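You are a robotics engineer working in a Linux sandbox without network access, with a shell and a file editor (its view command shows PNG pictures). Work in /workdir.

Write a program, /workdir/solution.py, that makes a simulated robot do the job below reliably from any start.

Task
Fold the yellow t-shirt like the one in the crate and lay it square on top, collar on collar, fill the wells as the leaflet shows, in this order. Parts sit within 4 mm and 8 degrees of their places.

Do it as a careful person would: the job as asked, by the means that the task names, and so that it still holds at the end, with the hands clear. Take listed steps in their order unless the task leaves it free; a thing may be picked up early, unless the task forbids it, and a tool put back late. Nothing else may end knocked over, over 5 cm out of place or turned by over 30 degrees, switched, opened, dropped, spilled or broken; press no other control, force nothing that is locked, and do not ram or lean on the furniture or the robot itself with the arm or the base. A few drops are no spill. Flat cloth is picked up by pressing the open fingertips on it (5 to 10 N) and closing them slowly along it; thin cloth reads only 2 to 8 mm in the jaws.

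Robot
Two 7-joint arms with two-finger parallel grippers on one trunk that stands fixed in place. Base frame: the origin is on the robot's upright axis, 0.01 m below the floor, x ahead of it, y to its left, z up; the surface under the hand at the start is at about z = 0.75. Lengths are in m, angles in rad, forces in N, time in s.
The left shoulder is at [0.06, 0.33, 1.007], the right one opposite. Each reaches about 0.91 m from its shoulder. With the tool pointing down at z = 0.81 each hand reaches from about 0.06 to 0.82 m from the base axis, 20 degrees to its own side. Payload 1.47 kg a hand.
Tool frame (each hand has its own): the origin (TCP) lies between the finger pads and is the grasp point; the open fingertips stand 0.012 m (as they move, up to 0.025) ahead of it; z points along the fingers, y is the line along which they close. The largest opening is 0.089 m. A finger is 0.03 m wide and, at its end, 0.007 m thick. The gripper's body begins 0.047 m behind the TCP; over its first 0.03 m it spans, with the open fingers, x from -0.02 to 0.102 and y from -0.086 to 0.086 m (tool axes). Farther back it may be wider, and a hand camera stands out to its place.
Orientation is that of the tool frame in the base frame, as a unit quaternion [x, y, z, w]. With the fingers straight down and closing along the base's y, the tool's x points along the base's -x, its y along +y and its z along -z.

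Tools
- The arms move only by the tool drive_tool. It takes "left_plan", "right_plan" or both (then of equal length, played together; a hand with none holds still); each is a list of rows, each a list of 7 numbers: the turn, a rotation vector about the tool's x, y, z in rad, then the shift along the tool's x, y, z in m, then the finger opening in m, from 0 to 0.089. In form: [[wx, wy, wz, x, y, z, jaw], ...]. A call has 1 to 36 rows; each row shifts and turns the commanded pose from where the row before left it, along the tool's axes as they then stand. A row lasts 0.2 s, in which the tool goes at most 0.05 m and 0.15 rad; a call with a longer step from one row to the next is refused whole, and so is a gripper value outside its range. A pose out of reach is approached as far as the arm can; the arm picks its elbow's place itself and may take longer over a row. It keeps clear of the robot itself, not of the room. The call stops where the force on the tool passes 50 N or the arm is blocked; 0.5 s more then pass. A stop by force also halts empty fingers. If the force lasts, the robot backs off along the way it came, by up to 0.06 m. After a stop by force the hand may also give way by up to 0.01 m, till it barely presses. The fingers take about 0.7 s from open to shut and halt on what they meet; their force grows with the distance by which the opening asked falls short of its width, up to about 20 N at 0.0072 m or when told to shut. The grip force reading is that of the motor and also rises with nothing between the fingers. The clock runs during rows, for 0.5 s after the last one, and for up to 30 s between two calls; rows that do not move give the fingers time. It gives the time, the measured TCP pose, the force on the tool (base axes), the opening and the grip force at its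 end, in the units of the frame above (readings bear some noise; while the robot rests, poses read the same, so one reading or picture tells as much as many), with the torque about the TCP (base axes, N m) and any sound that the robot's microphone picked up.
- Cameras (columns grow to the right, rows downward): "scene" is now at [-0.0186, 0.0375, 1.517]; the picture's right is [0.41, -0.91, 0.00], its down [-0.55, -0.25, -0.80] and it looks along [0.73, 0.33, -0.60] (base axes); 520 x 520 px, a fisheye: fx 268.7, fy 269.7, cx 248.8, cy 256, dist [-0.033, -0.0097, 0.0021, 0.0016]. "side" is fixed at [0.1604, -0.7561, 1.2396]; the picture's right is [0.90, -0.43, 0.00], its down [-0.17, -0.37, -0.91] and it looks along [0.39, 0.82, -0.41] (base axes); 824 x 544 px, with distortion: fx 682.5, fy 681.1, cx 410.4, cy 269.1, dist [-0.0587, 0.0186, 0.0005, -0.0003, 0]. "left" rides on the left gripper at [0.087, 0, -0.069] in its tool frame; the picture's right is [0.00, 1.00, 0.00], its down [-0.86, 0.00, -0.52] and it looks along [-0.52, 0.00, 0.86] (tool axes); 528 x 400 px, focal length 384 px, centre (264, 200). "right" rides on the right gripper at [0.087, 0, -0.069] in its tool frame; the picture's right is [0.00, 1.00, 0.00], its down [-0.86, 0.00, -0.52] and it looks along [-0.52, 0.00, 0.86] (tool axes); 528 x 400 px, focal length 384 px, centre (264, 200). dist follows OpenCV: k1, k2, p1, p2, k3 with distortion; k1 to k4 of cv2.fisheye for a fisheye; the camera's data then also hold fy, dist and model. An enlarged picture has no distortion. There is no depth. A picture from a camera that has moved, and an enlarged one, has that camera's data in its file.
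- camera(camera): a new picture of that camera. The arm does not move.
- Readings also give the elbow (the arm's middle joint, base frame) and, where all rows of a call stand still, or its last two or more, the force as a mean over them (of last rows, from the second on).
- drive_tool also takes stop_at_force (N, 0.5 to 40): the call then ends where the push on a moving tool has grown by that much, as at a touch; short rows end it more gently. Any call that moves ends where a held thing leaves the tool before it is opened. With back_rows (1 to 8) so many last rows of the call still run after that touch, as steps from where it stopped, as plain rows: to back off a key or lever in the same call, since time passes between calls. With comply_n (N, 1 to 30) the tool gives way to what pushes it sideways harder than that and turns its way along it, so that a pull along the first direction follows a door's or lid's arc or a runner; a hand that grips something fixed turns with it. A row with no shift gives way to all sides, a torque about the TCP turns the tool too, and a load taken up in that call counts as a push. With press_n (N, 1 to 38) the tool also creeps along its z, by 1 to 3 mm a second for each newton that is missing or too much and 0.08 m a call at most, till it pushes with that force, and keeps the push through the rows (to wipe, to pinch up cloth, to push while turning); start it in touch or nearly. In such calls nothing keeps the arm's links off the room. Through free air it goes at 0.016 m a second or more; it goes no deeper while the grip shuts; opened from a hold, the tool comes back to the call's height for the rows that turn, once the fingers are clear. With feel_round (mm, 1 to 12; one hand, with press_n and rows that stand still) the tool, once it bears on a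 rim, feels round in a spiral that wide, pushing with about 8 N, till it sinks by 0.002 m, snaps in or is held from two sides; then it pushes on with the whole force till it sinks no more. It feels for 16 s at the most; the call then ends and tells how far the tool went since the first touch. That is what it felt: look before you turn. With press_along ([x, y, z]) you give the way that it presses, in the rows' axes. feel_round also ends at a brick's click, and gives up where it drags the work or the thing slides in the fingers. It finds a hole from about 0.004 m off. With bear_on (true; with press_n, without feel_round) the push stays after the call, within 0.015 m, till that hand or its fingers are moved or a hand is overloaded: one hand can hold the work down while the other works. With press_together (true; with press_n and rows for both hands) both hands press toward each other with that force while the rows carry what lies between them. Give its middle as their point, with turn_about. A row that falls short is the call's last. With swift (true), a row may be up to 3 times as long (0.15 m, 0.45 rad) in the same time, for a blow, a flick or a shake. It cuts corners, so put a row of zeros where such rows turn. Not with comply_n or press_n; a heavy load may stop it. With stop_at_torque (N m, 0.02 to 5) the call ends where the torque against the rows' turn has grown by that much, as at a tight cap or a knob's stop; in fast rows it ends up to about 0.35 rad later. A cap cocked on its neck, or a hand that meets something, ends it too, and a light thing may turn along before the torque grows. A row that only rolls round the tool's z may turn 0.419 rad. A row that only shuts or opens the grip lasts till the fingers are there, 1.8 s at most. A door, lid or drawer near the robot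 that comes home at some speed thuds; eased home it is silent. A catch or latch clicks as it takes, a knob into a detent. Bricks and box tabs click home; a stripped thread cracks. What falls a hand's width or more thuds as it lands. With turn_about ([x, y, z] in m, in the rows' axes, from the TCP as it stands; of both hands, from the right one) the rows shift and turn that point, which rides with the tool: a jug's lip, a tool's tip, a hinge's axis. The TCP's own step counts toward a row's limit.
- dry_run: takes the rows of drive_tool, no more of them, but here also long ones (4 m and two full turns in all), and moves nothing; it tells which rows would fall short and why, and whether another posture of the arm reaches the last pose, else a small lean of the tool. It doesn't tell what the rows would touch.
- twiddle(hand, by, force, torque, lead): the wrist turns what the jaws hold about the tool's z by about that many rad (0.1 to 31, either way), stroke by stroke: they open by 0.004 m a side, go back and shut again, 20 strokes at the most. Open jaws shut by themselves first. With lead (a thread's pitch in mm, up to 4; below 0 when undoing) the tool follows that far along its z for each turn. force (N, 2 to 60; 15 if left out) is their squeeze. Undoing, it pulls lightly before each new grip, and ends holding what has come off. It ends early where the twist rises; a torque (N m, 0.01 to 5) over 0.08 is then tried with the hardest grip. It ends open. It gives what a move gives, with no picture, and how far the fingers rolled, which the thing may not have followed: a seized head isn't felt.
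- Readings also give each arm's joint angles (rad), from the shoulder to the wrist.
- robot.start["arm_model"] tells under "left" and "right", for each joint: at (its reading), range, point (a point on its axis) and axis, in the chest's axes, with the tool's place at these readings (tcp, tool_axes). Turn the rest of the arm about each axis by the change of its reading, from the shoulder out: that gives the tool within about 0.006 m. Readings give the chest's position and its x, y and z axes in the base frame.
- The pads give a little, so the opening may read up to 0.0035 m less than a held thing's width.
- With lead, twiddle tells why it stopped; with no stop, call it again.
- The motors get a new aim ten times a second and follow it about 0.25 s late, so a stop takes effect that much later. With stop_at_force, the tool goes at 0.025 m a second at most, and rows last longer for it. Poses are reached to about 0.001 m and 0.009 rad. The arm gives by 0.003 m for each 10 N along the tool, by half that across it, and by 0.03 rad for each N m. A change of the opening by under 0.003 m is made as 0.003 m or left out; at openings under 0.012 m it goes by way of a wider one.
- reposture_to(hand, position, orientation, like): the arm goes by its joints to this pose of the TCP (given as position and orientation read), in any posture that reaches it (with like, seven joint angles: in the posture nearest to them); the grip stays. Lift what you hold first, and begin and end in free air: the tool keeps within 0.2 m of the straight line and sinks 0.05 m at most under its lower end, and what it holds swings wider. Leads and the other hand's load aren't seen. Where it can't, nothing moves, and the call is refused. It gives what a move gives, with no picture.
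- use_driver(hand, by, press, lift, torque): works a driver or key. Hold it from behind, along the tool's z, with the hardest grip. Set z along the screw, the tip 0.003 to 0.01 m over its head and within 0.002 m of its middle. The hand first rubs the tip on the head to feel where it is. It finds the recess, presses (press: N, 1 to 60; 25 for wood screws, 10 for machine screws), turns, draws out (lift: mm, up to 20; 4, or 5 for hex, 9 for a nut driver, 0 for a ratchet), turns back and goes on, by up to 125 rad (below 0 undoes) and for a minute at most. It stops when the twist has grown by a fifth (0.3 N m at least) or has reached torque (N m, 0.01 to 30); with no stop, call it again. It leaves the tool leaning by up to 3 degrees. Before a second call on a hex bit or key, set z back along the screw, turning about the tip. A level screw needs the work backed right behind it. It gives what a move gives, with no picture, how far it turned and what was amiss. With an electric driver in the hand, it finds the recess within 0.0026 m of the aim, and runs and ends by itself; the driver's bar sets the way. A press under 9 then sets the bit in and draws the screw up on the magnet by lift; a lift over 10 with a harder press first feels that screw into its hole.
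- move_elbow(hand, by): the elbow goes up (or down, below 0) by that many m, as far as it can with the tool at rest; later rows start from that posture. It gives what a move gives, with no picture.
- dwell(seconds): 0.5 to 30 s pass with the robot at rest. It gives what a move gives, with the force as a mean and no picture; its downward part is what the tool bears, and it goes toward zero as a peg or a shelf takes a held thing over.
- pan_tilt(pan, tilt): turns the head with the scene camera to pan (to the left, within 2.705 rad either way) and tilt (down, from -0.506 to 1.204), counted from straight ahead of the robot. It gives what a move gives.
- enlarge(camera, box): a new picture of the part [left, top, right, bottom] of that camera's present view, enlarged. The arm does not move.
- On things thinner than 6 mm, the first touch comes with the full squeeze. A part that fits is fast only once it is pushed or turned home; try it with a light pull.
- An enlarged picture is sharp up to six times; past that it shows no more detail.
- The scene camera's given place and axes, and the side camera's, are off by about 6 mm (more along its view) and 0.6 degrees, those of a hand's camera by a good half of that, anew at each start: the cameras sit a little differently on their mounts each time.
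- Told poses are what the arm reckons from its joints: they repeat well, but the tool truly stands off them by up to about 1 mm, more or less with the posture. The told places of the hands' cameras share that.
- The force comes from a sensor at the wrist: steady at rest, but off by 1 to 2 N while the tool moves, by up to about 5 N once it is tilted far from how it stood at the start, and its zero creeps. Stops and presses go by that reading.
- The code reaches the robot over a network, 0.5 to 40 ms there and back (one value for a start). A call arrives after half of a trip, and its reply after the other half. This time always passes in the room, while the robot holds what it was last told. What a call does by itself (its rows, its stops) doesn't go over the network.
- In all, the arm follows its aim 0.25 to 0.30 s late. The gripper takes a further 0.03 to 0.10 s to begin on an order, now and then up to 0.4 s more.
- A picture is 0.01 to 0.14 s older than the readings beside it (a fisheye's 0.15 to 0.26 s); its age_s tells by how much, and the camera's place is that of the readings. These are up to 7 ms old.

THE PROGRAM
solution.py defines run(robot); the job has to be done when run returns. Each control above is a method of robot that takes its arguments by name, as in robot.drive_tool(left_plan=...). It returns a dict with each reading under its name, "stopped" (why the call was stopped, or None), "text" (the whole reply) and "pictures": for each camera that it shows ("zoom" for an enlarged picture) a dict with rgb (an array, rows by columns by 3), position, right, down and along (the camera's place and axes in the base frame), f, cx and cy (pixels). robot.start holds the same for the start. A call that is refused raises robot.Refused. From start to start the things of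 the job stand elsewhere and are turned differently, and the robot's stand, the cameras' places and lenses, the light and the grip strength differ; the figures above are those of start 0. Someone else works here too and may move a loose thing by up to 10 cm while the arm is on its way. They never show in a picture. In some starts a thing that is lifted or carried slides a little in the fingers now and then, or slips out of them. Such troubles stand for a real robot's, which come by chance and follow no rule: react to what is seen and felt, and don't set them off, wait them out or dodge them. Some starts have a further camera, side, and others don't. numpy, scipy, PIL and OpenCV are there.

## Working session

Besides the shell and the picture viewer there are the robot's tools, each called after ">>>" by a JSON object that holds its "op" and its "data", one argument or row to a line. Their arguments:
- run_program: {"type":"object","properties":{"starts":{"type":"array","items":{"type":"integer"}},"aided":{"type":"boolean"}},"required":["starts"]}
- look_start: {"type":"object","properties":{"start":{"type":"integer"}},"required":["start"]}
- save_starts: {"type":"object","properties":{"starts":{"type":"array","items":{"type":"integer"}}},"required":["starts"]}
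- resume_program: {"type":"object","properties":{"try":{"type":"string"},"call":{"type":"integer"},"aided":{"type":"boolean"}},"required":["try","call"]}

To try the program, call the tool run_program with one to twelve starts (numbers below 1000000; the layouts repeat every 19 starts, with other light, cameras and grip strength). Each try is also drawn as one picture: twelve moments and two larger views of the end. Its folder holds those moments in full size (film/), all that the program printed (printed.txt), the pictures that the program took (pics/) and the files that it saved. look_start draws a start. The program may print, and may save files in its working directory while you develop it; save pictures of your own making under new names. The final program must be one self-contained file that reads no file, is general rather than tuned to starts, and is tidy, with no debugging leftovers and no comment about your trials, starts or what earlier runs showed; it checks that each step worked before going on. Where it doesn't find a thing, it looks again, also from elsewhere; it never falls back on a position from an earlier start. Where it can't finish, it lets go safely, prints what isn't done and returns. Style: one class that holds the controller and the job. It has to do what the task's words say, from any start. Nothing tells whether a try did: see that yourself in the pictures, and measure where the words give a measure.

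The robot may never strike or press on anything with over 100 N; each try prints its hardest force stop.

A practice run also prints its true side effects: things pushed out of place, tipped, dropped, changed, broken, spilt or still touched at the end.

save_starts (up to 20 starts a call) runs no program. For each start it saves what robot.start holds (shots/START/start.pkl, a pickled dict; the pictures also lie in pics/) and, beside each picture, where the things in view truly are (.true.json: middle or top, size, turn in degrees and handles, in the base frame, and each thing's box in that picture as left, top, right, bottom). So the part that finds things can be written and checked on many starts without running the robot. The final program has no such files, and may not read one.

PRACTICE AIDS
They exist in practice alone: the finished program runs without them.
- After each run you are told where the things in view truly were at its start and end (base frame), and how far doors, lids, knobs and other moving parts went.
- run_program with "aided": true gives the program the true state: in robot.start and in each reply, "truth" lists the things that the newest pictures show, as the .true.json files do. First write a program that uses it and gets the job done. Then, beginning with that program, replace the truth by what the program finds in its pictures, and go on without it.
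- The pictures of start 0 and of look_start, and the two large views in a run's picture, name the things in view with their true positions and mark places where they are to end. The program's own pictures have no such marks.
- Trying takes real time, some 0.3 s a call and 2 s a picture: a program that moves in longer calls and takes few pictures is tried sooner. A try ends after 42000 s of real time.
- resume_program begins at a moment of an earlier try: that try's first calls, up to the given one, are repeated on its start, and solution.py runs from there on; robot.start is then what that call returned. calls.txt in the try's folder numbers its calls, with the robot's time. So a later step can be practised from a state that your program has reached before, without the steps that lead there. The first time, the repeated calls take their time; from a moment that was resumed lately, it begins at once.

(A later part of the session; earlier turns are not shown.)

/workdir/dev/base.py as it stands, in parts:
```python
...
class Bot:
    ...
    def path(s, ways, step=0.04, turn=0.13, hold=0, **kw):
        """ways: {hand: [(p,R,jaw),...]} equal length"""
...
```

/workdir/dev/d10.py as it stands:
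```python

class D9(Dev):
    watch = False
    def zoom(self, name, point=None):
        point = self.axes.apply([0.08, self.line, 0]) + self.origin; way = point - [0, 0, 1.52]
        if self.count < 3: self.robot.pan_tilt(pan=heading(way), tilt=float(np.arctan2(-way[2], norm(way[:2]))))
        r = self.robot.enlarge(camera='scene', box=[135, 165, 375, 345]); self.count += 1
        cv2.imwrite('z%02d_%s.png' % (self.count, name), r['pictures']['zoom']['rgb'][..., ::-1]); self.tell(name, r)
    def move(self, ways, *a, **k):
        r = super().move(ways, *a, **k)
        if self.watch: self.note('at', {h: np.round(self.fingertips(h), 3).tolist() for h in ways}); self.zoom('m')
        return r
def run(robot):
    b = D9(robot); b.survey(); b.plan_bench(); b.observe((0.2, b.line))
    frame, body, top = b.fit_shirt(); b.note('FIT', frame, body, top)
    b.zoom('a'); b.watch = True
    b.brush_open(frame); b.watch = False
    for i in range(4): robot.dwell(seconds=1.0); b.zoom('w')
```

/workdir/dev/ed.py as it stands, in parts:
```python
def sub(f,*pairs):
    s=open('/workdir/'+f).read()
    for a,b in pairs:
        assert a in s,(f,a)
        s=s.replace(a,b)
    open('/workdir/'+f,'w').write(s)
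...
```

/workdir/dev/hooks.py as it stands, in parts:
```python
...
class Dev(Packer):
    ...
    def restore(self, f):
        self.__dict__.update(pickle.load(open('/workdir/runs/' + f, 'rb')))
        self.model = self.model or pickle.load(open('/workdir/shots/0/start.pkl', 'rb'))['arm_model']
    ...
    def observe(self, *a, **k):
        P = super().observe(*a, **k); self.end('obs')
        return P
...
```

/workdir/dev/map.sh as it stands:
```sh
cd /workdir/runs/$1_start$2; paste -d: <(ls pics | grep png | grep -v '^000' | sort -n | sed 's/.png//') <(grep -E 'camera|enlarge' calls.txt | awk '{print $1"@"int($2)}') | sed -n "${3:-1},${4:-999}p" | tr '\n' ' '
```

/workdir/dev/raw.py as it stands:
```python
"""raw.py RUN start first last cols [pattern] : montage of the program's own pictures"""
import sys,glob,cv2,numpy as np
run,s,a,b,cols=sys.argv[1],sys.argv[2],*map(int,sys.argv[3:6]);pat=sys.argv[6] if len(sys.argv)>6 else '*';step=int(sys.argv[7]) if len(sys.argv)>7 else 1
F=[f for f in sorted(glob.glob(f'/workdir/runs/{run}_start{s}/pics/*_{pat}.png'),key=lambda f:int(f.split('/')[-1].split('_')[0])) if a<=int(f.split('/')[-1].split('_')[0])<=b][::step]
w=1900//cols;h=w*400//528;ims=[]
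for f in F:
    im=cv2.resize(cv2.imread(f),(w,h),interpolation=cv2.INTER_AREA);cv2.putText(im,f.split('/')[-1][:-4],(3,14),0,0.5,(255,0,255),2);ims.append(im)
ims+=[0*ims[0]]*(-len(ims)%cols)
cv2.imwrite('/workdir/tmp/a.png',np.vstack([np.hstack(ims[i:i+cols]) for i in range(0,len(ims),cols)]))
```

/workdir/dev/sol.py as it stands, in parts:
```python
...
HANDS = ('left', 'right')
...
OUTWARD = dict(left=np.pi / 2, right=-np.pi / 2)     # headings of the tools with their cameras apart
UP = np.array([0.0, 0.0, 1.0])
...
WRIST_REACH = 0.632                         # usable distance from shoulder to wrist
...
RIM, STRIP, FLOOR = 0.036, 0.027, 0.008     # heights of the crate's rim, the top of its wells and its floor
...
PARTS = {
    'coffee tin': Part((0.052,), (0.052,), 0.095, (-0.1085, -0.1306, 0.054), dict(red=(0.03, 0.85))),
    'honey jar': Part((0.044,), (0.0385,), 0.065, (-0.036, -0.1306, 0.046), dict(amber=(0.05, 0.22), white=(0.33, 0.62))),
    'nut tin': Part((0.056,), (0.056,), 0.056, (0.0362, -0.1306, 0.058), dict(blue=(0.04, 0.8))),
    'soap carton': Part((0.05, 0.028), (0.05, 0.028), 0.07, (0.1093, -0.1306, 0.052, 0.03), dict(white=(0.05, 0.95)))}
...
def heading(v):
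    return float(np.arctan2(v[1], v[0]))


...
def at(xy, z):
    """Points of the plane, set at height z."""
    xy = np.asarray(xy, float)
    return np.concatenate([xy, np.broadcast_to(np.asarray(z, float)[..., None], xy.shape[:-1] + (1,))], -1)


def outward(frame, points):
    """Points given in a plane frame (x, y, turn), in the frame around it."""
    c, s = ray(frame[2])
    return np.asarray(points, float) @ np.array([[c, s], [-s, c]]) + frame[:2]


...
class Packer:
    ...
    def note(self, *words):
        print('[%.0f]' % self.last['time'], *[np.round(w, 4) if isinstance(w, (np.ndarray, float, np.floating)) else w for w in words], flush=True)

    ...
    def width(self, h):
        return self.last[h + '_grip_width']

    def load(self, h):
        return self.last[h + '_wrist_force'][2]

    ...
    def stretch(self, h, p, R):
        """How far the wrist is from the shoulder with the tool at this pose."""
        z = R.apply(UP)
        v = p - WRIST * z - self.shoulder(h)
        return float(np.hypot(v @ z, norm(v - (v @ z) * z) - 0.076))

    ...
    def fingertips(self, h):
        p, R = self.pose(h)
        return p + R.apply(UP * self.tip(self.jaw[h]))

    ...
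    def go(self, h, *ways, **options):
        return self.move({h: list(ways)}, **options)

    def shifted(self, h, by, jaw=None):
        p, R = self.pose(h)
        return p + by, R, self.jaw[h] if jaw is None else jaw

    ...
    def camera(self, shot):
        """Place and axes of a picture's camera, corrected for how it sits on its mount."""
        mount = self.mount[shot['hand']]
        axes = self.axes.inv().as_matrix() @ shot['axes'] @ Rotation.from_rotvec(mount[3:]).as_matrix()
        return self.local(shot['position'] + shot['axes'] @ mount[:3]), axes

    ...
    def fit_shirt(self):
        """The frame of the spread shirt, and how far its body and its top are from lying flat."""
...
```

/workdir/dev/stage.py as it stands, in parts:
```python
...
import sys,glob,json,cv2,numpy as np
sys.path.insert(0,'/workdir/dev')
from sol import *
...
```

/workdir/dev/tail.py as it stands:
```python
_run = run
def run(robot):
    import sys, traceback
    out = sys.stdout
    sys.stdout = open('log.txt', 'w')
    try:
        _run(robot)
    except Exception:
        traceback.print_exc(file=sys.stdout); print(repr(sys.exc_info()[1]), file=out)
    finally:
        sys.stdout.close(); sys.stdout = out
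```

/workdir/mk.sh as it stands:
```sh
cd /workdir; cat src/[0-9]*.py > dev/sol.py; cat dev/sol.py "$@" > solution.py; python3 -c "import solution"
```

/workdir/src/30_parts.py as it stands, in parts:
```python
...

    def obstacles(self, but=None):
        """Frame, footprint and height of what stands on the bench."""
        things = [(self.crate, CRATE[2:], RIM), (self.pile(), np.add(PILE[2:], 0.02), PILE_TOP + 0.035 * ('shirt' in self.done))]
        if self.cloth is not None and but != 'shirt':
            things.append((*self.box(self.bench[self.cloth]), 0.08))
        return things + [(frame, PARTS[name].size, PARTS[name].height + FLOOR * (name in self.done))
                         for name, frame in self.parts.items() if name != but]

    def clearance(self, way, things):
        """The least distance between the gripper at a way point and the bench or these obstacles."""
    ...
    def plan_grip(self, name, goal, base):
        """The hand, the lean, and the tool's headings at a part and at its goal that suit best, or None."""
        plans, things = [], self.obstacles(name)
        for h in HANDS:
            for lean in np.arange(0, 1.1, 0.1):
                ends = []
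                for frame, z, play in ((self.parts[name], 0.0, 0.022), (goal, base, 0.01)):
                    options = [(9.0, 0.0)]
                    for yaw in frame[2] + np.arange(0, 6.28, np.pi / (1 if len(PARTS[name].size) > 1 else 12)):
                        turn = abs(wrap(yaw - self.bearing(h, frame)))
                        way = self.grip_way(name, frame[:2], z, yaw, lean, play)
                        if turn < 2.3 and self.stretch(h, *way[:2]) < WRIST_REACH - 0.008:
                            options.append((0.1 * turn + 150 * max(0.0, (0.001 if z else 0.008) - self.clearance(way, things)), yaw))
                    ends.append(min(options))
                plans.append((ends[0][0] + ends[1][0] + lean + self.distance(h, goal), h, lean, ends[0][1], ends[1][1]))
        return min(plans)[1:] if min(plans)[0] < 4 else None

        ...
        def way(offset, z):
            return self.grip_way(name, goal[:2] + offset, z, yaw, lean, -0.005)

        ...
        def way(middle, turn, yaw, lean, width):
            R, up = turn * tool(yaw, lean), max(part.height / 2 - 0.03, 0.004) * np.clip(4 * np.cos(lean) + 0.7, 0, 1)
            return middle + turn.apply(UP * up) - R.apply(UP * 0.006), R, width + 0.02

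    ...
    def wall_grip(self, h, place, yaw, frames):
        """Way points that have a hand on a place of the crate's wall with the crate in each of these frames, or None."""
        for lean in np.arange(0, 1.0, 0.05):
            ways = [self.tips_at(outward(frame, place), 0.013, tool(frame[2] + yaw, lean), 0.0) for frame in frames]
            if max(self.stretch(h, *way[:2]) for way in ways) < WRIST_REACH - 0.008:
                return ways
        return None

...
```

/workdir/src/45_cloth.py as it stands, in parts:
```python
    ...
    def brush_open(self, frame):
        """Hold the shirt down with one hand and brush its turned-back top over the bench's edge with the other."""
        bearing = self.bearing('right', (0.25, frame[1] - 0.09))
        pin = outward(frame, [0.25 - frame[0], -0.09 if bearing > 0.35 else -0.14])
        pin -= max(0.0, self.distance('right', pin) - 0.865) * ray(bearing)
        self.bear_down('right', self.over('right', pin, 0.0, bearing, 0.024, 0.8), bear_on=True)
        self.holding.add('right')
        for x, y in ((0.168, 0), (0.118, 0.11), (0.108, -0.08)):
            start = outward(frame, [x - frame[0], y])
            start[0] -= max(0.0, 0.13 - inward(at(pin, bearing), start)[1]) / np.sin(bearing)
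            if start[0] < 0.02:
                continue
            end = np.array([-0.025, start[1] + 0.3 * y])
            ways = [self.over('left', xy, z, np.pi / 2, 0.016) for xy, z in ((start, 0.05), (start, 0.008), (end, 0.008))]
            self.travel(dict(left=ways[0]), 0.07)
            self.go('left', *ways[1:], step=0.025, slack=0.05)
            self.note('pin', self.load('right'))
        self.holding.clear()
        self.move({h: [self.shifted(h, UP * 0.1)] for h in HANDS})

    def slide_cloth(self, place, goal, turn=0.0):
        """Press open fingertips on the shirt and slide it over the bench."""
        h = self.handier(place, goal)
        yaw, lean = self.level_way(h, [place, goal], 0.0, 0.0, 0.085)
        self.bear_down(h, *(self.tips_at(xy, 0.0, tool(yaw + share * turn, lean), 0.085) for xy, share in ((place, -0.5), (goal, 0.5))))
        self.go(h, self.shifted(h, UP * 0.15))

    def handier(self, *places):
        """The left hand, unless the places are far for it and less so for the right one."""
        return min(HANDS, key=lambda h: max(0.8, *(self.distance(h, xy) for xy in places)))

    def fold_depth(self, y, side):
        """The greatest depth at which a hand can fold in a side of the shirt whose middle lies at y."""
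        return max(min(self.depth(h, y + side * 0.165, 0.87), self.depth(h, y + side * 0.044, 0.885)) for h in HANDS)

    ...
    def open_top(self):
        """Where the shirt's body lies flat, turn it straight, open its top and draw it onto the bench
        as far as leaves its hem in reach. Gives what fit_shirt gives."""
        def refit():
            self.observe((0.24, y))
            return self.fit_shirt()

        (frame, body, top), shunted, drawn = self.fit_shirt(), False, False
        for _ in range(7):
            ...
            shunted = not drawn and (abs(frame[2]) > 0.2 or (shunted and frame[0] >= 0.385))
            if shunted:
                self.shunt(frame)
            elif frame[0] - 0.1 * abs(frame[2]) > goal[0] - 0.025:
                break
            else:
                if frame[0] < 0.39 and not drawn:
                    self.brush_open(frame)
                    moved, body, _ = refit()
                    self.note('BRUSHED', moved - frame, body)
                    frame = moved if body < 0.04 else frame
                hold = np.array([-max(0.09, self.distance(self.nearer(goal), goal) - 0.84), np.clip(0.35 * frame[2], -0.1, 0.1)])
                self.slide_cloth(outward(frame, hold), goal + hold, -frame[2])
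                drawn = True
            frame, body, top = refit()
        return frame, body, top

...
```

```bash
cd /workdir; cut -c1-170 runs/053_start3008/log.txt; python - <<'E'
import glob,cv2,numpy as np
F=sorted(glob.glob('/workdir/runs/053_start3008/z*.png'));ims=[]
for f in F:
    im=cv2.resize(cv2.imread(f),(380,285));cv2.putText(im,f.split('/')[-1][:-4],(3,14),0,0.5,(255,0,255),2);ims.append(im)
ims+=[0*ims[0]]*(-len(ims)%5)
cv2.imwrite('/workdir/tmp/a.png',np.vstack([np.hstack(ims[i:i+5]) for i in range(0,len(ims),5)]))
E
```

```text
[498] PLAN 0.0 -0.08 0.2 0.4015 0.4015 0.52
[511] TRUE obs 16min [[378, 570, 7], [366, 234, 2], [-6, 159, -1], [24, 654, 9], [-7, 430, -83]] 0.78 top 0.0306
[511] FIT [ 0.3746  0.3955 -0.0387] 0.0054 0.024
[511] TRUE a 17min [[378, 570, 7], [366, 234, 2], [-6, 159, -1], [24, 654, 9], [-7, 430, -83]] 0.78 top 0.0306
[518] at {'left': [-0.13, 0.755, 0.317]}
[518] TRUE m 17min [[378, 570, 7], [366, 234, 2], [-6, 159, -1], [24, 654, 9], [-7, 430, -83]] 0.78 top 0.0306
[523] at {'right': [0.247, 0.31, 0.051]}
[523] TRUE m 17min [[378, 570, 7], [366, 234, 2], [-6, 159, -1], [24, 654, 9], [-7, 430, -83]] 0.78 top 0.0306
[526] at {'right': [0.247, 0.311, 0.014]}
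[526] TRUE m 17min [[378, 570, 7], [366, 234, 2], [-6, 159, -1], [24, 654, 9], [-7, 430, -83]] 0.78 top 0.0306
[526] touch right [-0.0001  0.0006  0.0031] 1.2
[528] at {'right': [0.247, 0.311, 0.014]}
[528] TRUE m 17min [[378, 570, 7], [366, 234, 2], [-6, 159, -1], [24, 654, 9], [-7, 430, -83]] 0.78 top 0.0306
[528] bear right 0.0012 [-0.9864 -0.6221  5.6   ]
[532] at {'left': [0.147, 0.404, 0.05]}
[532] TRUE m 17min [[378, 570, 7], [366, 234, 2], [-6, 159, -1], [24, 654, 9], [-7, 430, -83]] 0.78 top 0.0306
[535] at {'left': [-0.024, 0.402, 0.008]}
[535] TRUE m 18min [[378, 570, 7], [366, 234, 2], [-6, 159, 0], [24, 653, 9], [-8, 430, -83]] 0.78 top 0.0306
[535] pin 5.6
[536] at {'left': [-0.024, 0.403, 0.045]}
[536] TRUE m 18min [[378, 570, 7], [366, 234, 2], [-6, 159, 0], [24, 653, 9], [-8, 430, -83]] 0.78 top 0.0306
[540] at {'left': [0.123, 0.516, 0.051]}
[540] TRUE m 18min [[378, 570, 7], [366, 234, 2], [-6, 159, 0], [24, 653, 9], [-8, 430, -83]] 0.78 top 0.0306
[542] at {'left': [-0.026, 0.548, 0.007]}
[542] TRUE m 18min [[378, 570, 7], [366, 234, 2], [-6, 159, 0], [20, 657, 7], [-2, 425, -88]] 0.79 top 0.0316
[542] pin 5.5
[545] at {'left': [-0.025, 0.548, 0.108], 'right': [0.247, 0.311, 0.106]}
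[545] TRUE m 18min [[378, 570, 7], [366, 234, 2], [-6, 159, 0], [20, 657, 7], [-2, 425, -88]] 0.79 top 0.0316
[545] TRUE w 18min [[378, 570, 7], [366, 234, 2], [-6, 159, 0], [20, 657, 7], [-2, 425, -88]] 0.79 top 0.0316
[545] TRUE w 18min [[378, 570, 7], [366, 234, 2], [-6, 159, 0], [20, 657, 7], [-2, 425, -88]] 0.79 top 0.0316
[545] TRUE w 18min [[378, 570, 7], [366, 234, 2], [-6, 159, 0], [20, 657, 7], [-2, 425, -88]] 0.79 top 0.0316
[545] TRUE w 18min [[378, 570, 7], [366, 234, 2], [-6, 159, 0], [20, 657, 7], [-2, 425, -88]] 0.79 top 0.0316
```

View /workdir/tmp/a.png

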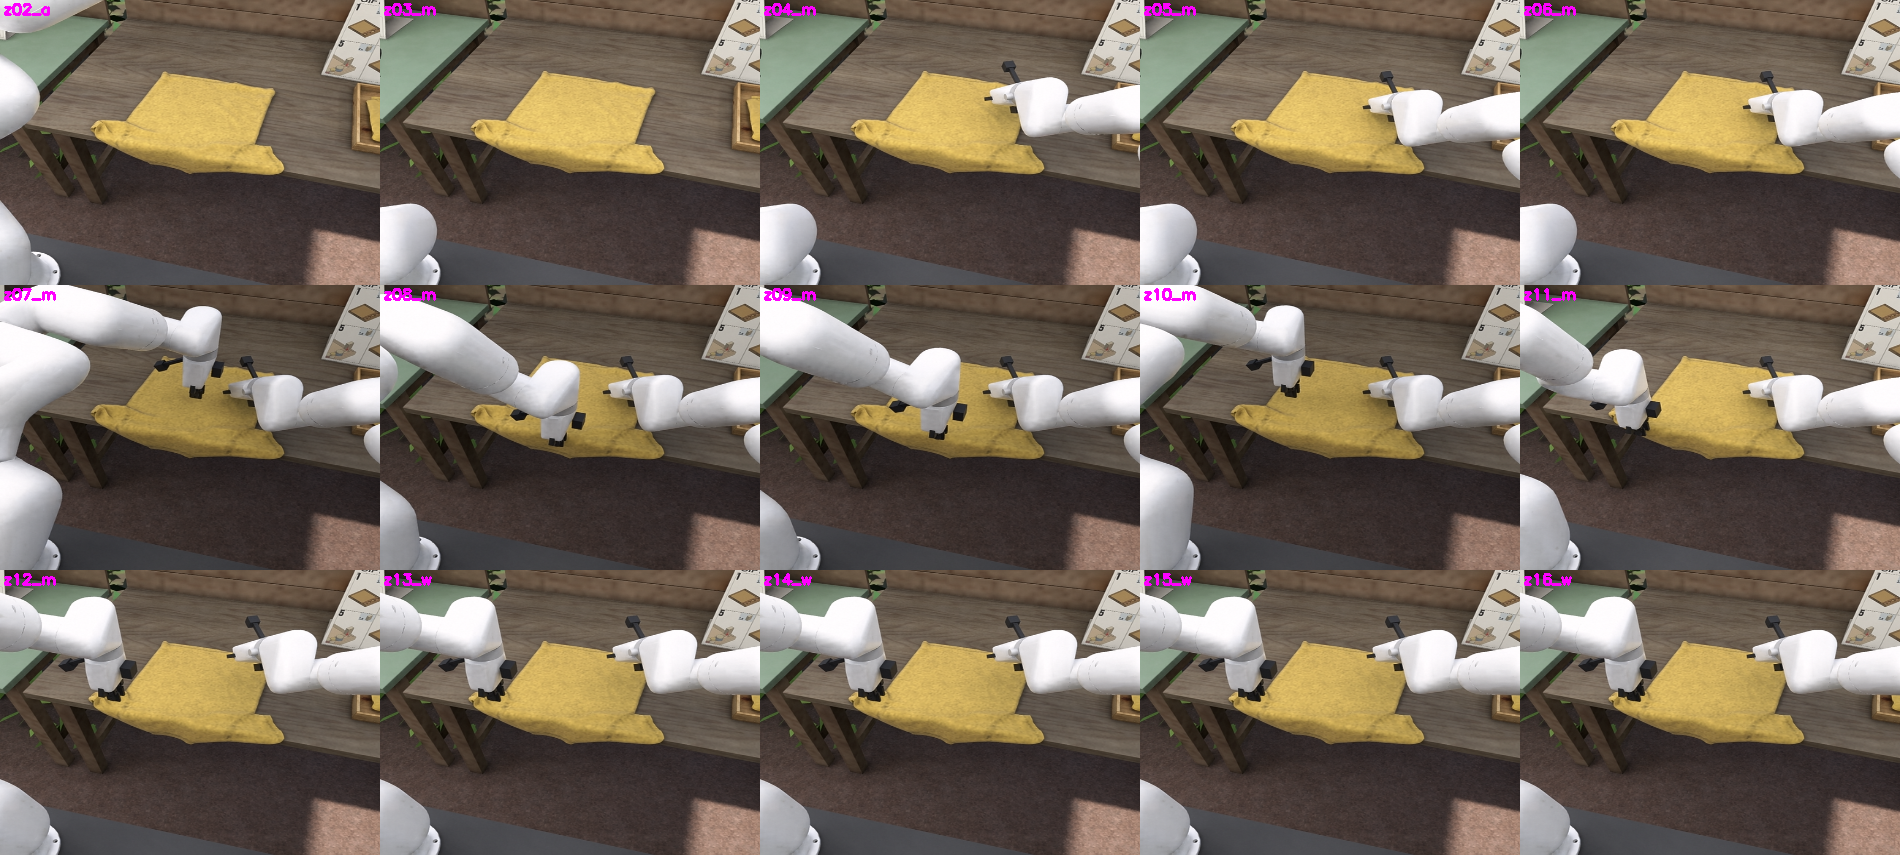

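```bash
cd /workdir && cat >> dev/d10.py <<'E'
def run(robot):
    b = D9(robot); b.restore('053_start3008/o01_obs.pkl')
    b.note(*[(np.round(b.fingertips(h),3), b.last[h+'_joint angles'], b.width(h)) for h in HANDS])
    for i in range(3): b.zoom('w'); robot.dwell(seconds=1.0)
E
sh mk.sh dev/hooks.py dev/d10.py dev/tail.py; cat > dev/z.py <<'E'
import glob,cv2,sys,numpy as np
F=sorted(glob.glob(f'/workdir/runs/{sys.argv[1]}/z*.png'));ims=[];c=int(sys.argv[2]);w=int(sys.argv[3])
for f in F:
    im=cv2.resize(cv2.imread(f),(w,w*3//4));cv2.putText(im,f.split('/')[-1][:-4],(3,14),0,0.5,(255,0,255),2);ims.append(im)
ims+=[0*ims[0]]*(-len(ims)%c)
cv2.imwrite('/workdir/tmp/a.png',np.vstack([np.hstack(ims[i:i+c]) for i in range(0,len(ims),c)]))
E
```

```text
(no output)
```

>>> {"op": "resume_program", "data": {
  "try": "052_start3008",
  "call": 284,
  "aided": true
}}

```text
start 3008: the program ran to its end; ended at 446 s after 8 calls; force stops 0; side effects: farm tee is still touched; picture: runs/054_start3008/film.png
truly, at the start (base frame, m): yellow t-shirt middle [0.707, 0.258, 0.769], its own corners (two of the hem, then the upper outer ends) [[0.65, 0.239, 0.748], [0.679, 0.284, 0.744], [0.714, 0.224, 0.744], [0.714, 0.404, 0.75]], the middle of its top edge [0.749, 0.294, 0.744], 20% lying open; coffee tin middle [0.548, -0.483, 0.79], turned -23.0 degrees; honey jar middle [0.667, -0.151, 0.775], turned -42.0 degrees; nut tin middle [0.555, -0.688, 0.771], turned 153.0 degrees; soap carton middle [0.566, -0.401, 0.778], turned -131.0 degrees; folded yellow t-shirt middle [0.769, -0.394, 0.761], turned -92.0 degrees
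truly, at the end (base frame, m): yellow t-shirt middle [0.606, 0.156, 0.736], its own corners (two of the hem, then the upper outer ends) [[0.801, 0.325, 0.76], [0.865, 0.006, 0.75], [0.498, -0.094, 0.75], [0.511, 0.396, 0.691]], the middle of its top edge [0.496, 0.153, 0.638], 71% lying open; coffee tin middle [0.548, -0.483, 0.79], turned -23.0 degrees; honey jar middle [0.65, -0.696, 0.775], turned -87.0 degrees; nut tin middle [0.555, -0.688, 0.771], turned 153.0 degrees; soap carton middle [0.543, -0.572, 0.778], turned 178.0 degrees; folded yellow t-shirt middle [0.769, -0.394, 0.761], turned -92.0 degrees
```

```bash
cd /workdir; d=$(ls -d runs/05*_start3008 | tail -1); cut -c1-300 $d/log.txt; python dev/z.py ${d#runs/} 3 500
```

```text
[439] (array([-0.016,  0.548,  0.021]), [0.134, 0.211, -0.051, 2.417, 0.028, 0.499, 1.597], 0.0156) (array([0.246, 0.307, 0.022]), [0.501, 1.005, 0.002, 1.503, -0.026, -0.173, 0.026], 0.024)
[439] TRUE w 2min [[298, 585, 17], [369, 268, 7], [4, 160, 7], [7, 650, -52], [-2, 407, -105]] 0.7 top 0.0206
[439] TRUE w 2min [[298, 585, 17], [369, 268, 7], [4, 160, 7], [7, 650, -52], [-3, 407, -105]] 0.71 top 0.0206
[439] TRUE w 2min [[298, 585, 17], [369, 268, 7], [4, 160, 7], [7, 650, -52], [-3, 407, -105]] 0.71 top 0.0206
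```

View /workdir/tmp/a.png

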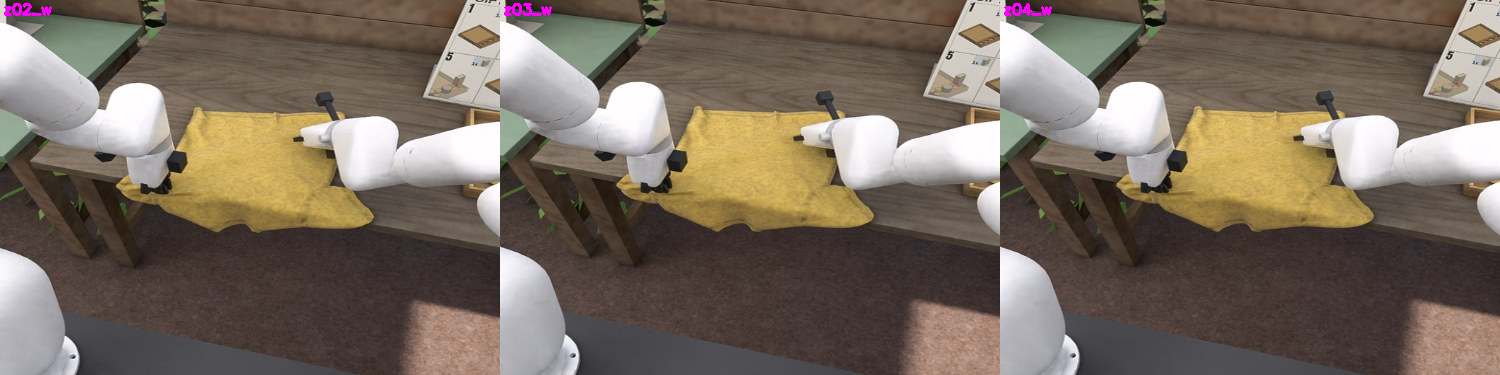

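```bash
cd /workdir && cat > tmp/e.py <<'E'
import sys; sys.path.insert(0,'/workdir/dev')
from ed import *
sub('src/45_cloth.py',
("""            self.note('pin', self.load('right'))
        self.holding.clear()
        self.move({h: [self.shifted(h, UP * 0.1)] for h in HANDS})
""","""            self.note('pin', self.load('right'))
        self.turn_back(frame, pin)
        self.holding.clear()
        self.go('right', self.shifted('right', UP * 0.1))

    def turn_back(self, frame, pin):
        \"\"\"Where the shirt has been dragged round the hand that holds it down, slide it back onto the bench.\"\"\"
        def angle(cloth):
            return heading(cloth[np.argmax(cloth @ [1, 1])] - pin)

        before, goal = angle(self.bench[self.cloth]), outward(frame, [-0.12, 0.115])
        for _ in range(2):
            turn = angle(self.observe((0.26, frame[1] + 0.14), 0.5)) - before
            self.note('DRAGGED', turn)
            if turn < 0.07:
                break
            self.slide_cloth(outward(at(pin, turn), goal - pin), goal, -turn)
"""),
("""                    moved, body, _ = refit()
                    self.note('BRUSHED', moved - frame, body)
                    frame = moved if body < 0.04 else frame
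""",""),
("""        def refit():
            self.observe((0.24, y))
            return self.fit_shirt()

""",""),
("            frame, body, top = refit()\n","            self.observe((0.24, y))\n            frame, body, top = self.fit_shirt()\n"))
E
python tmp/e.py; cat >> dev/d10.py <<'E'
def run(robot):
    b = D9(robot); b.restore('053_start3008/o01_obs.pkl')
    b.jaw = dict(left=0.016, right=0.024); b.holding = {'right'}; b.parked = set()
    def brush(frame):
        b.turn_back(frame, b.fingertips('right')[:2]); b.zoom('back'); b.note('pin', b.load('right'))
        b.holding.clear(); b.go('right', b.shifted('right', UP * 0.1)); b.zoom('free')
    b.brush_open = brush
    b.note(*b.open_top()); b.zoom('end')
E
sh mk.sh dev/hooks.py dev/d10.py dev/tail.py
```

```text
(no output)
```

>>> {"op": "resume_program", "data": {
  "try": "052_start3008",
  "call": 284,
  "aided": true
}}

```text
start 3008: the program ran to its end; ended at 447 s after 9 calls; force stops 0; side effects: farm tee is still touched; picture: runs/055_start3008/film.png
truly, at the start (base frame, m): yellow t-shirt middle [0.707, 0.258, 0.769], its own corners (two of the hem, then the upper outer ends) [[0.65, 0.239, 0.748], [0.679, 0.284, 0.744], [0.714, 0.224, 0.744], [0.714, 0.404, 0.75]], the middle of its top edge [0.749, 0.294, 0.744], 20% lying open; coffee tin middle [0.548, -0.483, 0.79], turned -23.0 degrees; honey jar middle [0.667, -0.151, 0.775], turned -42.0 degrees; nut tin middle [0.555, -0.688, 0.771], turned 153.0 degrees; soap carton middle [0.566, -0.401, 0.778], turned -131.0 degrees; folded yellow t-shirt middle [0.769, -0.394, 0.761], turned -92.0 degrees
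truly, at the end (base frame, m): yellow t-shirt middle [0.625, 0.146, 0.749], its own corners (two of the hem, then the upper outer ends) [[0.742, 0.326, 0.757], [0.86, 0.023, 0.748], [0.478, -0.052, 0.736], [0.636, 0.194, 0.792]], the middle of its top edge [0.502, 0.209, 0.704], 57% lying open; coffee tin middle [0.548, -0.483, 0.79], turned -23.0 degrees; honey jar middle [0.65, -0.696, 0.775], turned -87.0 degrees; nut tin middle [0.555, -0.688, 0.771], turned 153.0 degrees; soap carton middle [0.543, -0.572, 0.778], turned 178.0 degrees; folded yellow t-shirt middle [0.769, -0.394, 0.761], turned -92.0 degrees
AttributeError("Can't get local object 'run.<locals>.brush'")
```

```bash
cd /workdir; d=$(ls -d runs/05*_start3008 | tail -1); cut -c1-200 $d/log.txt; python dev/z.py ${d#runs/} 3 500
```

```text
[439] FIT [ 0.3746  0.3955 -0.0387] 0.0054 0.024
[447] TRUE obs 1min [[239, 585, 14], [364, 285, 5], [-16, 201, -7], [136, 451, 49], [2, 463, -39]] 0.57 top 0.0506
Traceback (most recent call last):
  File "solution.py", line 1775, in run
    _run(robot)
    ~~~~^^^^^^^
  File "solution.py", line 1768, in run
    b.note(*b.open_top()); b.zoom('end')
            ~~~~~~~~~~^^
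  File "solution.py", line 1388, in open_top
    self.brush_open(frame)
    ~~~~~~~~~~~~~~~^^^^^^^
  File "solution.py", line 1765, in brush
    b.turn_back(frame, b.fingertips('right')[:2]); b.zoom('back'); b.note('pin', b.load('right'))
    ~~~~~~~~~~~^^^^^^^^^^^^^^^^^^^^^^^^^^^^^^^^^^
  File "solution.py", line 1342, in turn_back
    turn = angle(self.observe((0.26, frame[1] + 0.14), 0.5)) - before
                 ~~~~~~~~~~~~^^^^^^^^^^^^^^^^^^^^^^^^^^^^^^
  File "solution.py", line 1730, in observe
    P = super().observe(*a, **k); self.end('obs')
                                  ~~~~~~~~^^^^^^^
  File "solution.py", line 1728, in end
    self.count += 1; self.tell(name, self.robot.camera(camera=self.shots[0]['hand'])); self.dump(name)
                                                                                       ~~~~~~~~~^^^^^^
  File "solution.py", line 1723, in dump
    pickle.dump({k: v for k, v in self.__dict__.items() if k not in ('robot', 'bench', 'last')}, open('o%02d_%s.pkl' % (self.count, name), 'wb'))
    ~~~~~~~~~~~^^^^^^^^^^^^^^^^^^^^^^^^^^^^^^^^^^^^^^^^^^^^^^^^^^^^^^^^^^^^^^^^^^^^^^^^^^^^^^^^^^^^^^^^^^^^^^^^^^^^^^^^^^^^^^^^^^^^^^^^^^^^^^^^^^
AttributeError: Can't get local object 'run.<locals>.brush'Traceback (most recent call last):
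  File "/workdir/dev/z.py", line 5, in <module>
    ims+=[0*ims[0]]*(-len(ims)%c)
            ~~~^^^
IndexError: list index out of range
```

View /workdir/tmp/a.png

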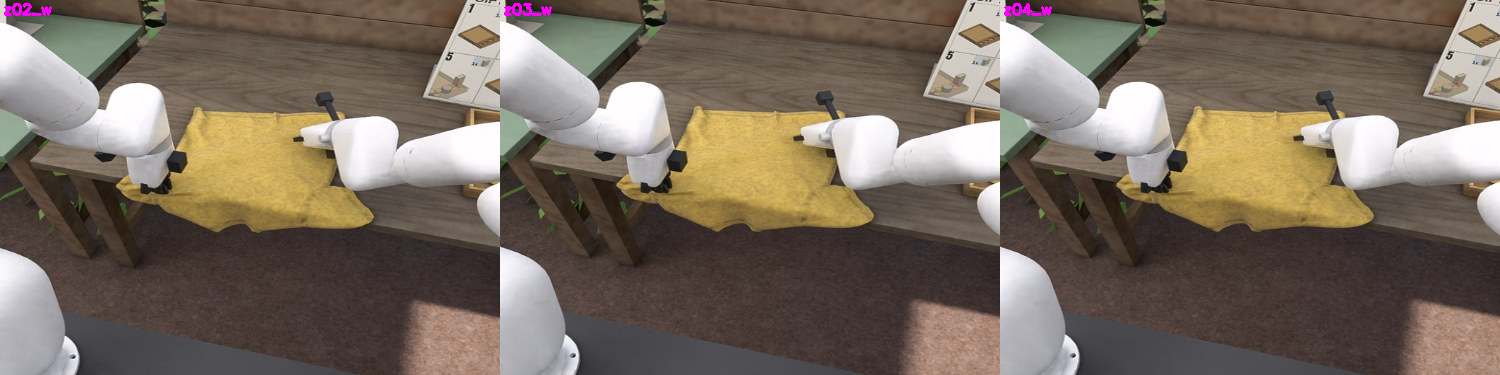

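```bash
cd /workdir && cat >> dev/d10.py <<'E'
def run(robot):
    b = D9(robot); b.restore('053_start3008/o01_obs.pkl')
    b.jaw = dict(left=0.016, right=0.024); b.holding = {'right'}; b.parked = set()
    def pic():
        b.count += 1
        cv2.imwrite('z%02d_h.png' % b.count, robot.camera(camera='left')['pictures']['left']['rgb'][..., ::-1]); b.zoom('s'); b.note(b.last['left_wrist_force'], b.width('left'))
    pic()
    for dz, jaw in ((0.04, 0.016), (0.05, 0.016), (0, 0.06)):
        b.go('left', b.shifted('left', UP * dz, jaw)); pic()
E
sh mk.sh dev/hooks.py dev/d10.py dev/tail.py
```

```text
(no output)
```

>>> {"op": "resume_program", "data": {
  "try": "052_start3008",
  "call": 284,
  "aided": true
}}

```text
start 3008: the program ran to its end; ended at 444 s after 12 calls; force stops 0; side effects: farm tee is still touched; picture: runs/056_start3008/film.png
truly, at the start (base frame, m): yellow t-shirt middle [0.707, 0.258, 0.769], its own corners (two of the hem, then the upper outer ends) [[0.65, 0.239, 0.748], [0.679, 0.284, 0.744], [0.714, 0.224, 0.744], [0.714, 0.404, 0.75]], the middle of its top edge [0.749, 0.294, 0.744], 20% lying open; coffee tin middle [0.548, -0.483, 0.79], turned -23.0 degrees; honey jar middle [0.667, -0.151, 0.775], turned -42.0 degrees; nut tin middle [0.555, -0.688, 0.771], turned 153.0 degrees; soap carton middle [0.566, -0.401, 0.778], turned -131.0 degrees; folded yellow t-shirt middle [0.769, -0.394, 0.761], turned -92.0 degrees
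truly, at the end (base frame, m): yellow t-shirt middle [0.592, 0.163, 0.76], its own corners (two of the hem, then the upper outer ends) [[0.743, 0.333, 0.757], [0.859, 0.028, 0.751], [0.501, -0.07, 0.756], [0.473, 0.36, 0.739]], the middle of its top edge [0.47, 0.2, 0.685], 64% lying open; coffee tin middle [0.548, -0.483, 0.79], turned -23.0 degrees; honey jar middle [0.65, -0.696, 0.775], turned -87.0 degrees; nut tin middle [0.555, -0.688, 0.771], turned 153.0 degrees; soap carton middle [0.543, -0.572, 0.778], turned 178.0 degrees; folded yellow t-shirt middle [0.769, -0.394, 0.761], turned -92.0 degrees
```

```bash
cd /workdir; d=$(ls -d runs/05*_start3008 | tail -1); cut -c1-200 $d/log.txt; python dev/z.py ${d#runs/} 4 470
```

```text
[439] TRUE s 0min [[298, 585, 17], [369, 268, 7], [4, 160, 7], [7, 650, -52], [-2, 406, -105]] 0.7 top 0.0206
[439] [2.9, -2.2, -0.3] 0.0156
[441] TRUE s 1min [[292, 586, 14], [369, 270, 7], [5, 164, 9], [-13, 637, -45], [-21, 425, -93]] 0.71 top 0.0566
[441] [2.9, -2.9, -0.5] 0.0161
[442] TRUE s 1min [[273, 589, 14], [368, 277, 8], [5, 177, 12], [-19, 621, -8], [-23, 448, -62]] 0.68 top 0.1046
[442] [3.8, -3.5, -2.2] 0.0161
[444] TRUE s 1min [[240, 592, 14], [363, 290, 8], [7, 184, 13], [-31, 613, -4], [-30, 453, -58]] 0.64 top 0.1116
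[444] [5.4, -4.3, -2.4] 0.06
```

View /workdir/tmp/a.png

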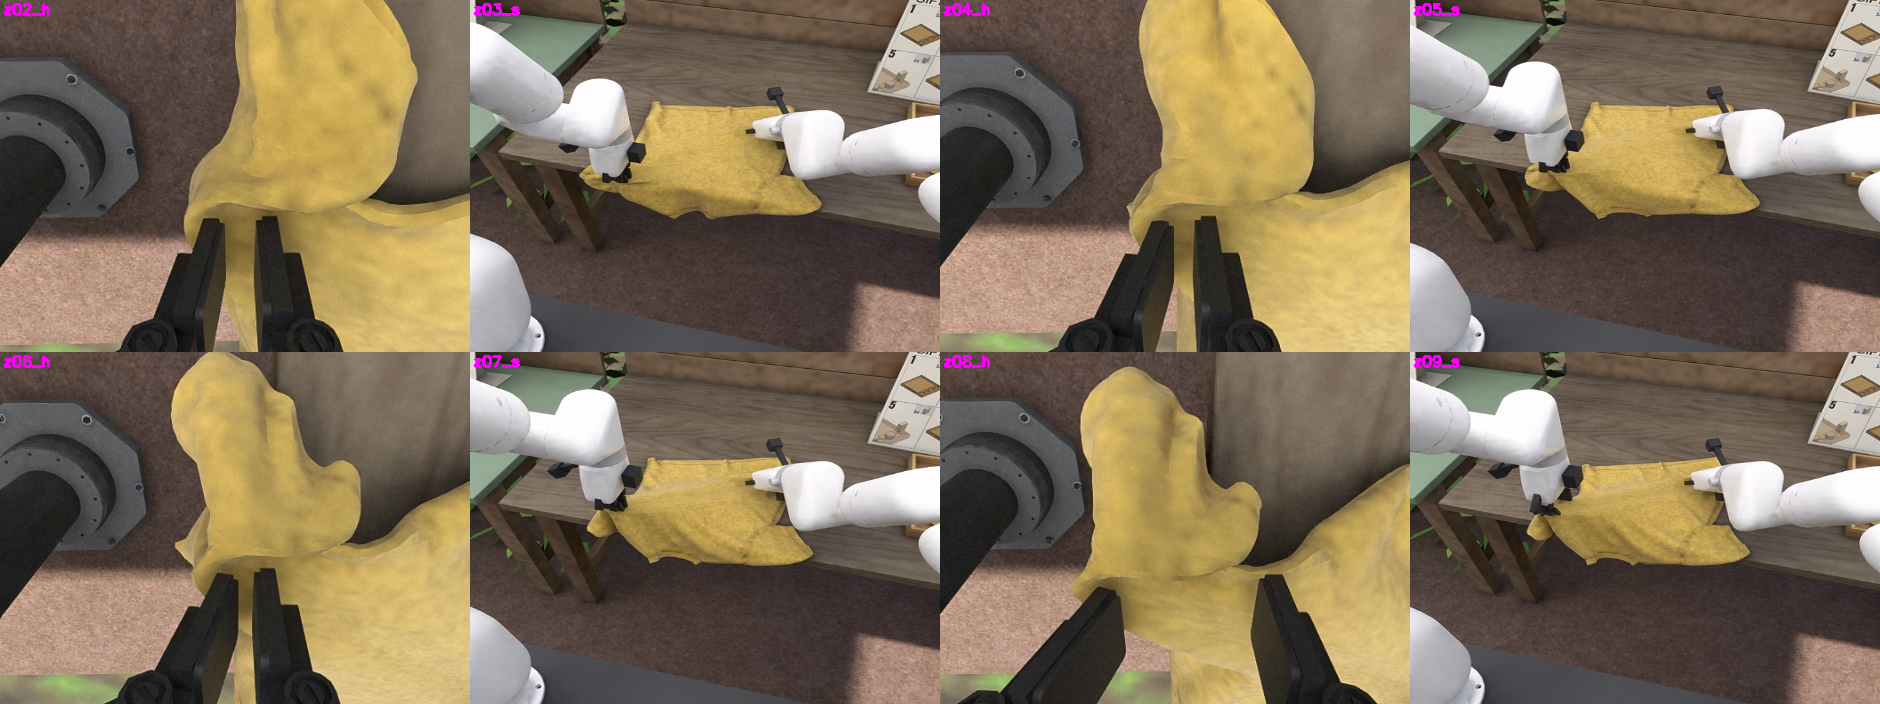

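```bash
cd /workdir; cat >> dev/d10.py <<'E'
class D10(D9):
    def brush_open(b, frame):
        b.turn_back(frame, b.fingertips('right')[:2]); b.zoom('back'); b.note('pin', b.load('right'))
        b.holding.clear(); b.go('right', b.shifted('right', UP * 0.1)); b.zoom('free')
def run(robot):
    b = D10(robot); b.restore('053_start3008/o01_obs.pkl')
    b.jaw = dict(left=0.016, right=0.024); b.holding = {'right'}; b.parked = set()
    b.note(*b.open_top()); b.zoom('end')
E
sh mk.sh dev/hooks.py dev/d10.py dev/tail.py
```

```text
(no output)
```

>>> {"op": "resume_program", "data": {
  "try": "052_start3008",
  "call": 284,
  "aided": true
}}

```text
start 3008: the program ran to its end; ended at 502 s after 54 calls; force stops 0; side effects: none; picture: runs/057_start3008/film.png
truly, at the start (base frame, m): yellow t-shirt middle [0.707, 0.258, 0.769], its own corners (two of the hem, then the upper outer ends) [[0.65, 0.239, 0.748], [0.679, 0.284, 0.744], [0.714, 0.224, 0.744], [0.714, 0.404, 0.75]], the middle of its top edge [0.749, 0.294, 0.744], 20% lying open; coffee tin middle [0.548, -0.483, 0.79], turned -23.0 degrees; honey jar middle [0.667, -0.151, 0.775], turned -42.0 degrees; nut tin middle [0.555, -0.688, 0.771], turned 153.0 degrees; soap carton middle [0.566, -0.401, 0.778], turned -131.0 degrees; folded yellow t-shirt middle [0.769, -0.394, 0.761], turned -92.0 degrees
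truly, at the end (base frame, m): yellow t-shirt middle [0.71, 0.16, 0.751], its own corners (two of the hem, then the upper outer ends) [[0.909, 0.305, 0.756], [0.895, -0.022, 0.748], [0.511, -0.016, 0.758], [0.769, 0.193, 0.758]], the middle of its top edge [0.547, 0.255, 0.748], 69% lying open; coffee tin middle [0.548, -0.483, 0.79], turned -23.0 degrees; honey jar middle [0.65, -0.696, 0.775], turned -87.0 degrees; nut tin middle [0.555, -0.688, 0.771], turned 153.0 degrees; soap carton middle [0.543, -0.572, 0.778], turned 178.0 degrees
```

```bash
cd /workdir; d=$(ls -d runs/05*_start3008 | tail -1); cut -c1-200 $d/log.txt; python dev/z.py ${d#runs/} 3 470
```

```text
[439] FIT [ 0.3746  0.3955 -0.0387] 0.0054 0.024
[448] TRUE obs 1min [[240, 585, 14], [365, 284, 5], [-17, 203, -9], [158, 429, 49], [1, 467, -35]] 0.57 top 0.0556
[448] DRAGGED 0.5132
[453] touch left [0.0005 0.0002 0.0063] 1.4
[456] bear left -0.0016 [-2.0883 -0.5467  5.7   ]
[463] TRUE obs 3min [[372, 560, 13], [367, 267, 6], [-18, 235, -12], [233, 460, 12], [15, 508, 5]] 0.63 top 0.0386
[463] DRAGGED 0.0199
[463] TRUE back 3min [[372, 560, 13], [367, 267, 6], [-18, 235, -12], [233, 460, 12], [15, 508, 5]] 0.63 top 0.0386
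[463] pin 6.4
[466] TRUE free 3min [[372, 560, 13], [367, 266, 6], [-18, 235, -12], [233, 460, 12], [15, 508, 5]] 0.63 top 0.0386
[476] touch left [ 0.0004 -0.0007  0.0037] 1.7
[478] bear left 0.0003 [-2.6194  0.8418  6.4   ]
[486] TRUE obs 4min [[382, 569, 13], [389, 245, 5], [-4, 237, 10], [249, 449, 13], [28, 507, 5]] 0.67 top 0.0376
[486] FIT [0.392  0.4072 0.0398] 0.028 0.0958
[492] touch left [ 0.001  -0.0011  0.0033] 1.4
[494] bear left 0.0004 [-2.3128  0.5486  5.9   ]
[501] TRUE obs 5min [[406, 568, 13], [400, 240, 5], [16, 238, 15], [269, 453, 15], [46, 510, 5]] 0.69 top 0.0356
[501] FIT [0.4119 0.401  0.0104] 0.0281 0.0937
[501] [0.4119 0.401  0.0104] 0.0281 0.0937
[501] TRUE end 5min [[406, 568, 13], [400, 240, 5], [16, 238, 15], [269, 453, 15], [46, 510, 5]] 0.69 top 0.0356
[501] BOXTRUE [[117, 379], [116, 707], [-236, 674], [-270, 369], [-243, 641]]
```

View /workdir/tmp/a.png

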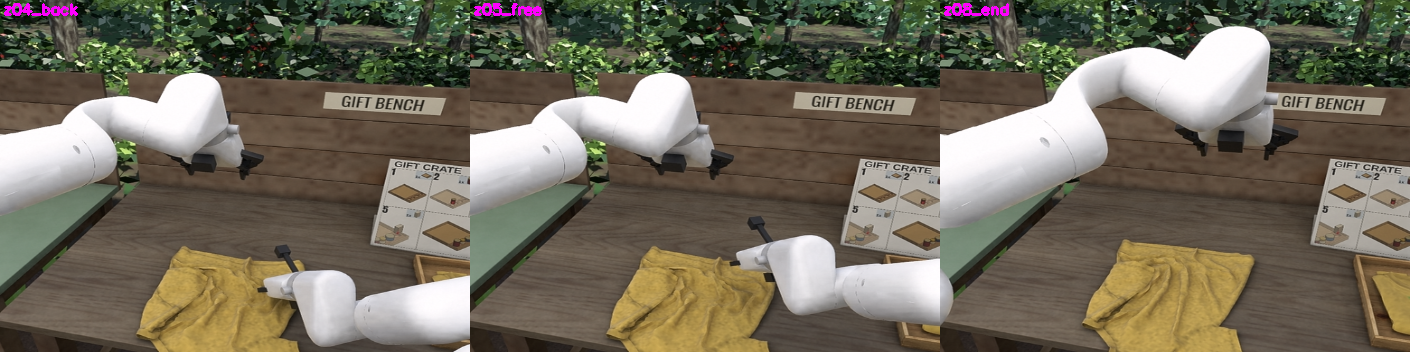

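```bash
cd /workdir && cat > tmp/e.py <<'E'
import sys; sys.path.insert(0,'/workdir/dev')
from ed import *
sub('src/30_parts.py',
("""            if max(self.stretch(h, *way[:2]) for way in ways) < WRIST_REACH - 0.008:
                return ways
""","""            if max(self.stretch(h, *way[:2]) for way in ways) < WRIST_REACH - 0.008:
                return ways if min(self.clearance((p, R, 0.024), self.standing()) for p, R, _ in ways) > 0.004 else None
"""),
("""        for h in HANDS:
            grip = ((0.0, left), 0.0) if abs(way[1]) > 0.5 * abs(way[0]) else ((near, -0.02), -OUTWARD[h])
""","""        for y, h in product((-0.02, 0.03, -0.06, 0.08, 0.13), HANDS):
            grip = ((0.0, left), 0.0) if abs(way[1]) > 0.5 * abs(way[0]) else ((near, y), -OUTWARD[h])
"""),
("""    def obstacles(self, but=None):
        \"\"\"Frame, footprint and height of what stands on the bench.\"\"\"
""","""    def standing(self, but=None):
        \"\"\"Frame, footprint and height of each part.\"\"\"
        return [(frame, PARTS[name].size, PARTS[name].height + FLOOR * (name in self.done))
                for name, frame in self.parts.items() if name != but]

    def obstacles(self, but=None):
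        \"\"\"Frame, footprint and height of everything on the bench.\"\"\"
"""),
("""        return things + [(frame, PARTS[name].size, PARTS[name].height + FLOOR * (name in self.done))
                         for name, frame in self.parts.items() if name != but]
""","""        return things + self.standing(but)
"""))
E
python tmp/e.py; bash dev/map.sh 052 3005 22 75; python dev/raw.py 052 3005 150 520 8 '[lz]*' 2
```

```text
113_right:94@120 117_right:97@126 132_right:110@148 137_right:114@155 140_right:117@160 158_left:132@185 162_left:136@189 176_left:148@216 181_left:152@220 192_zoom:162@242 204_left:173@260 209_left:177@264 240_left:205@310 244_left:209@313 254_left:218@329 258_left:222@334 269_left:232@352 273_left:236@355 285_left:247@374 289_left:251@377 300_left:261@394 304_left:265@397 315_left:275@414 319_left:279@419 330_left:289@436 334_left:293@440 344_left:302@460 345_right:303@460 355_left:313@478 360_left:317@481 366_right:323@491 381_right:337@518 387_left:343@527 391_left:347@530 417_right:371@576 421_right:375@582 424_right:378@584 427_right:381@587 431_left:385@592 436_left:389@600 440_left:393@603 451_left:404@625 455_left:408@628 462_right:414@637 478_right:429@664 484_left:435@674 488_left:439@677 502_left:452@703 506_left:456@706 519_left:469@732 523_left:473@735 544_left:493@773 548_left:497@776 559_zoom:507@798 
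```

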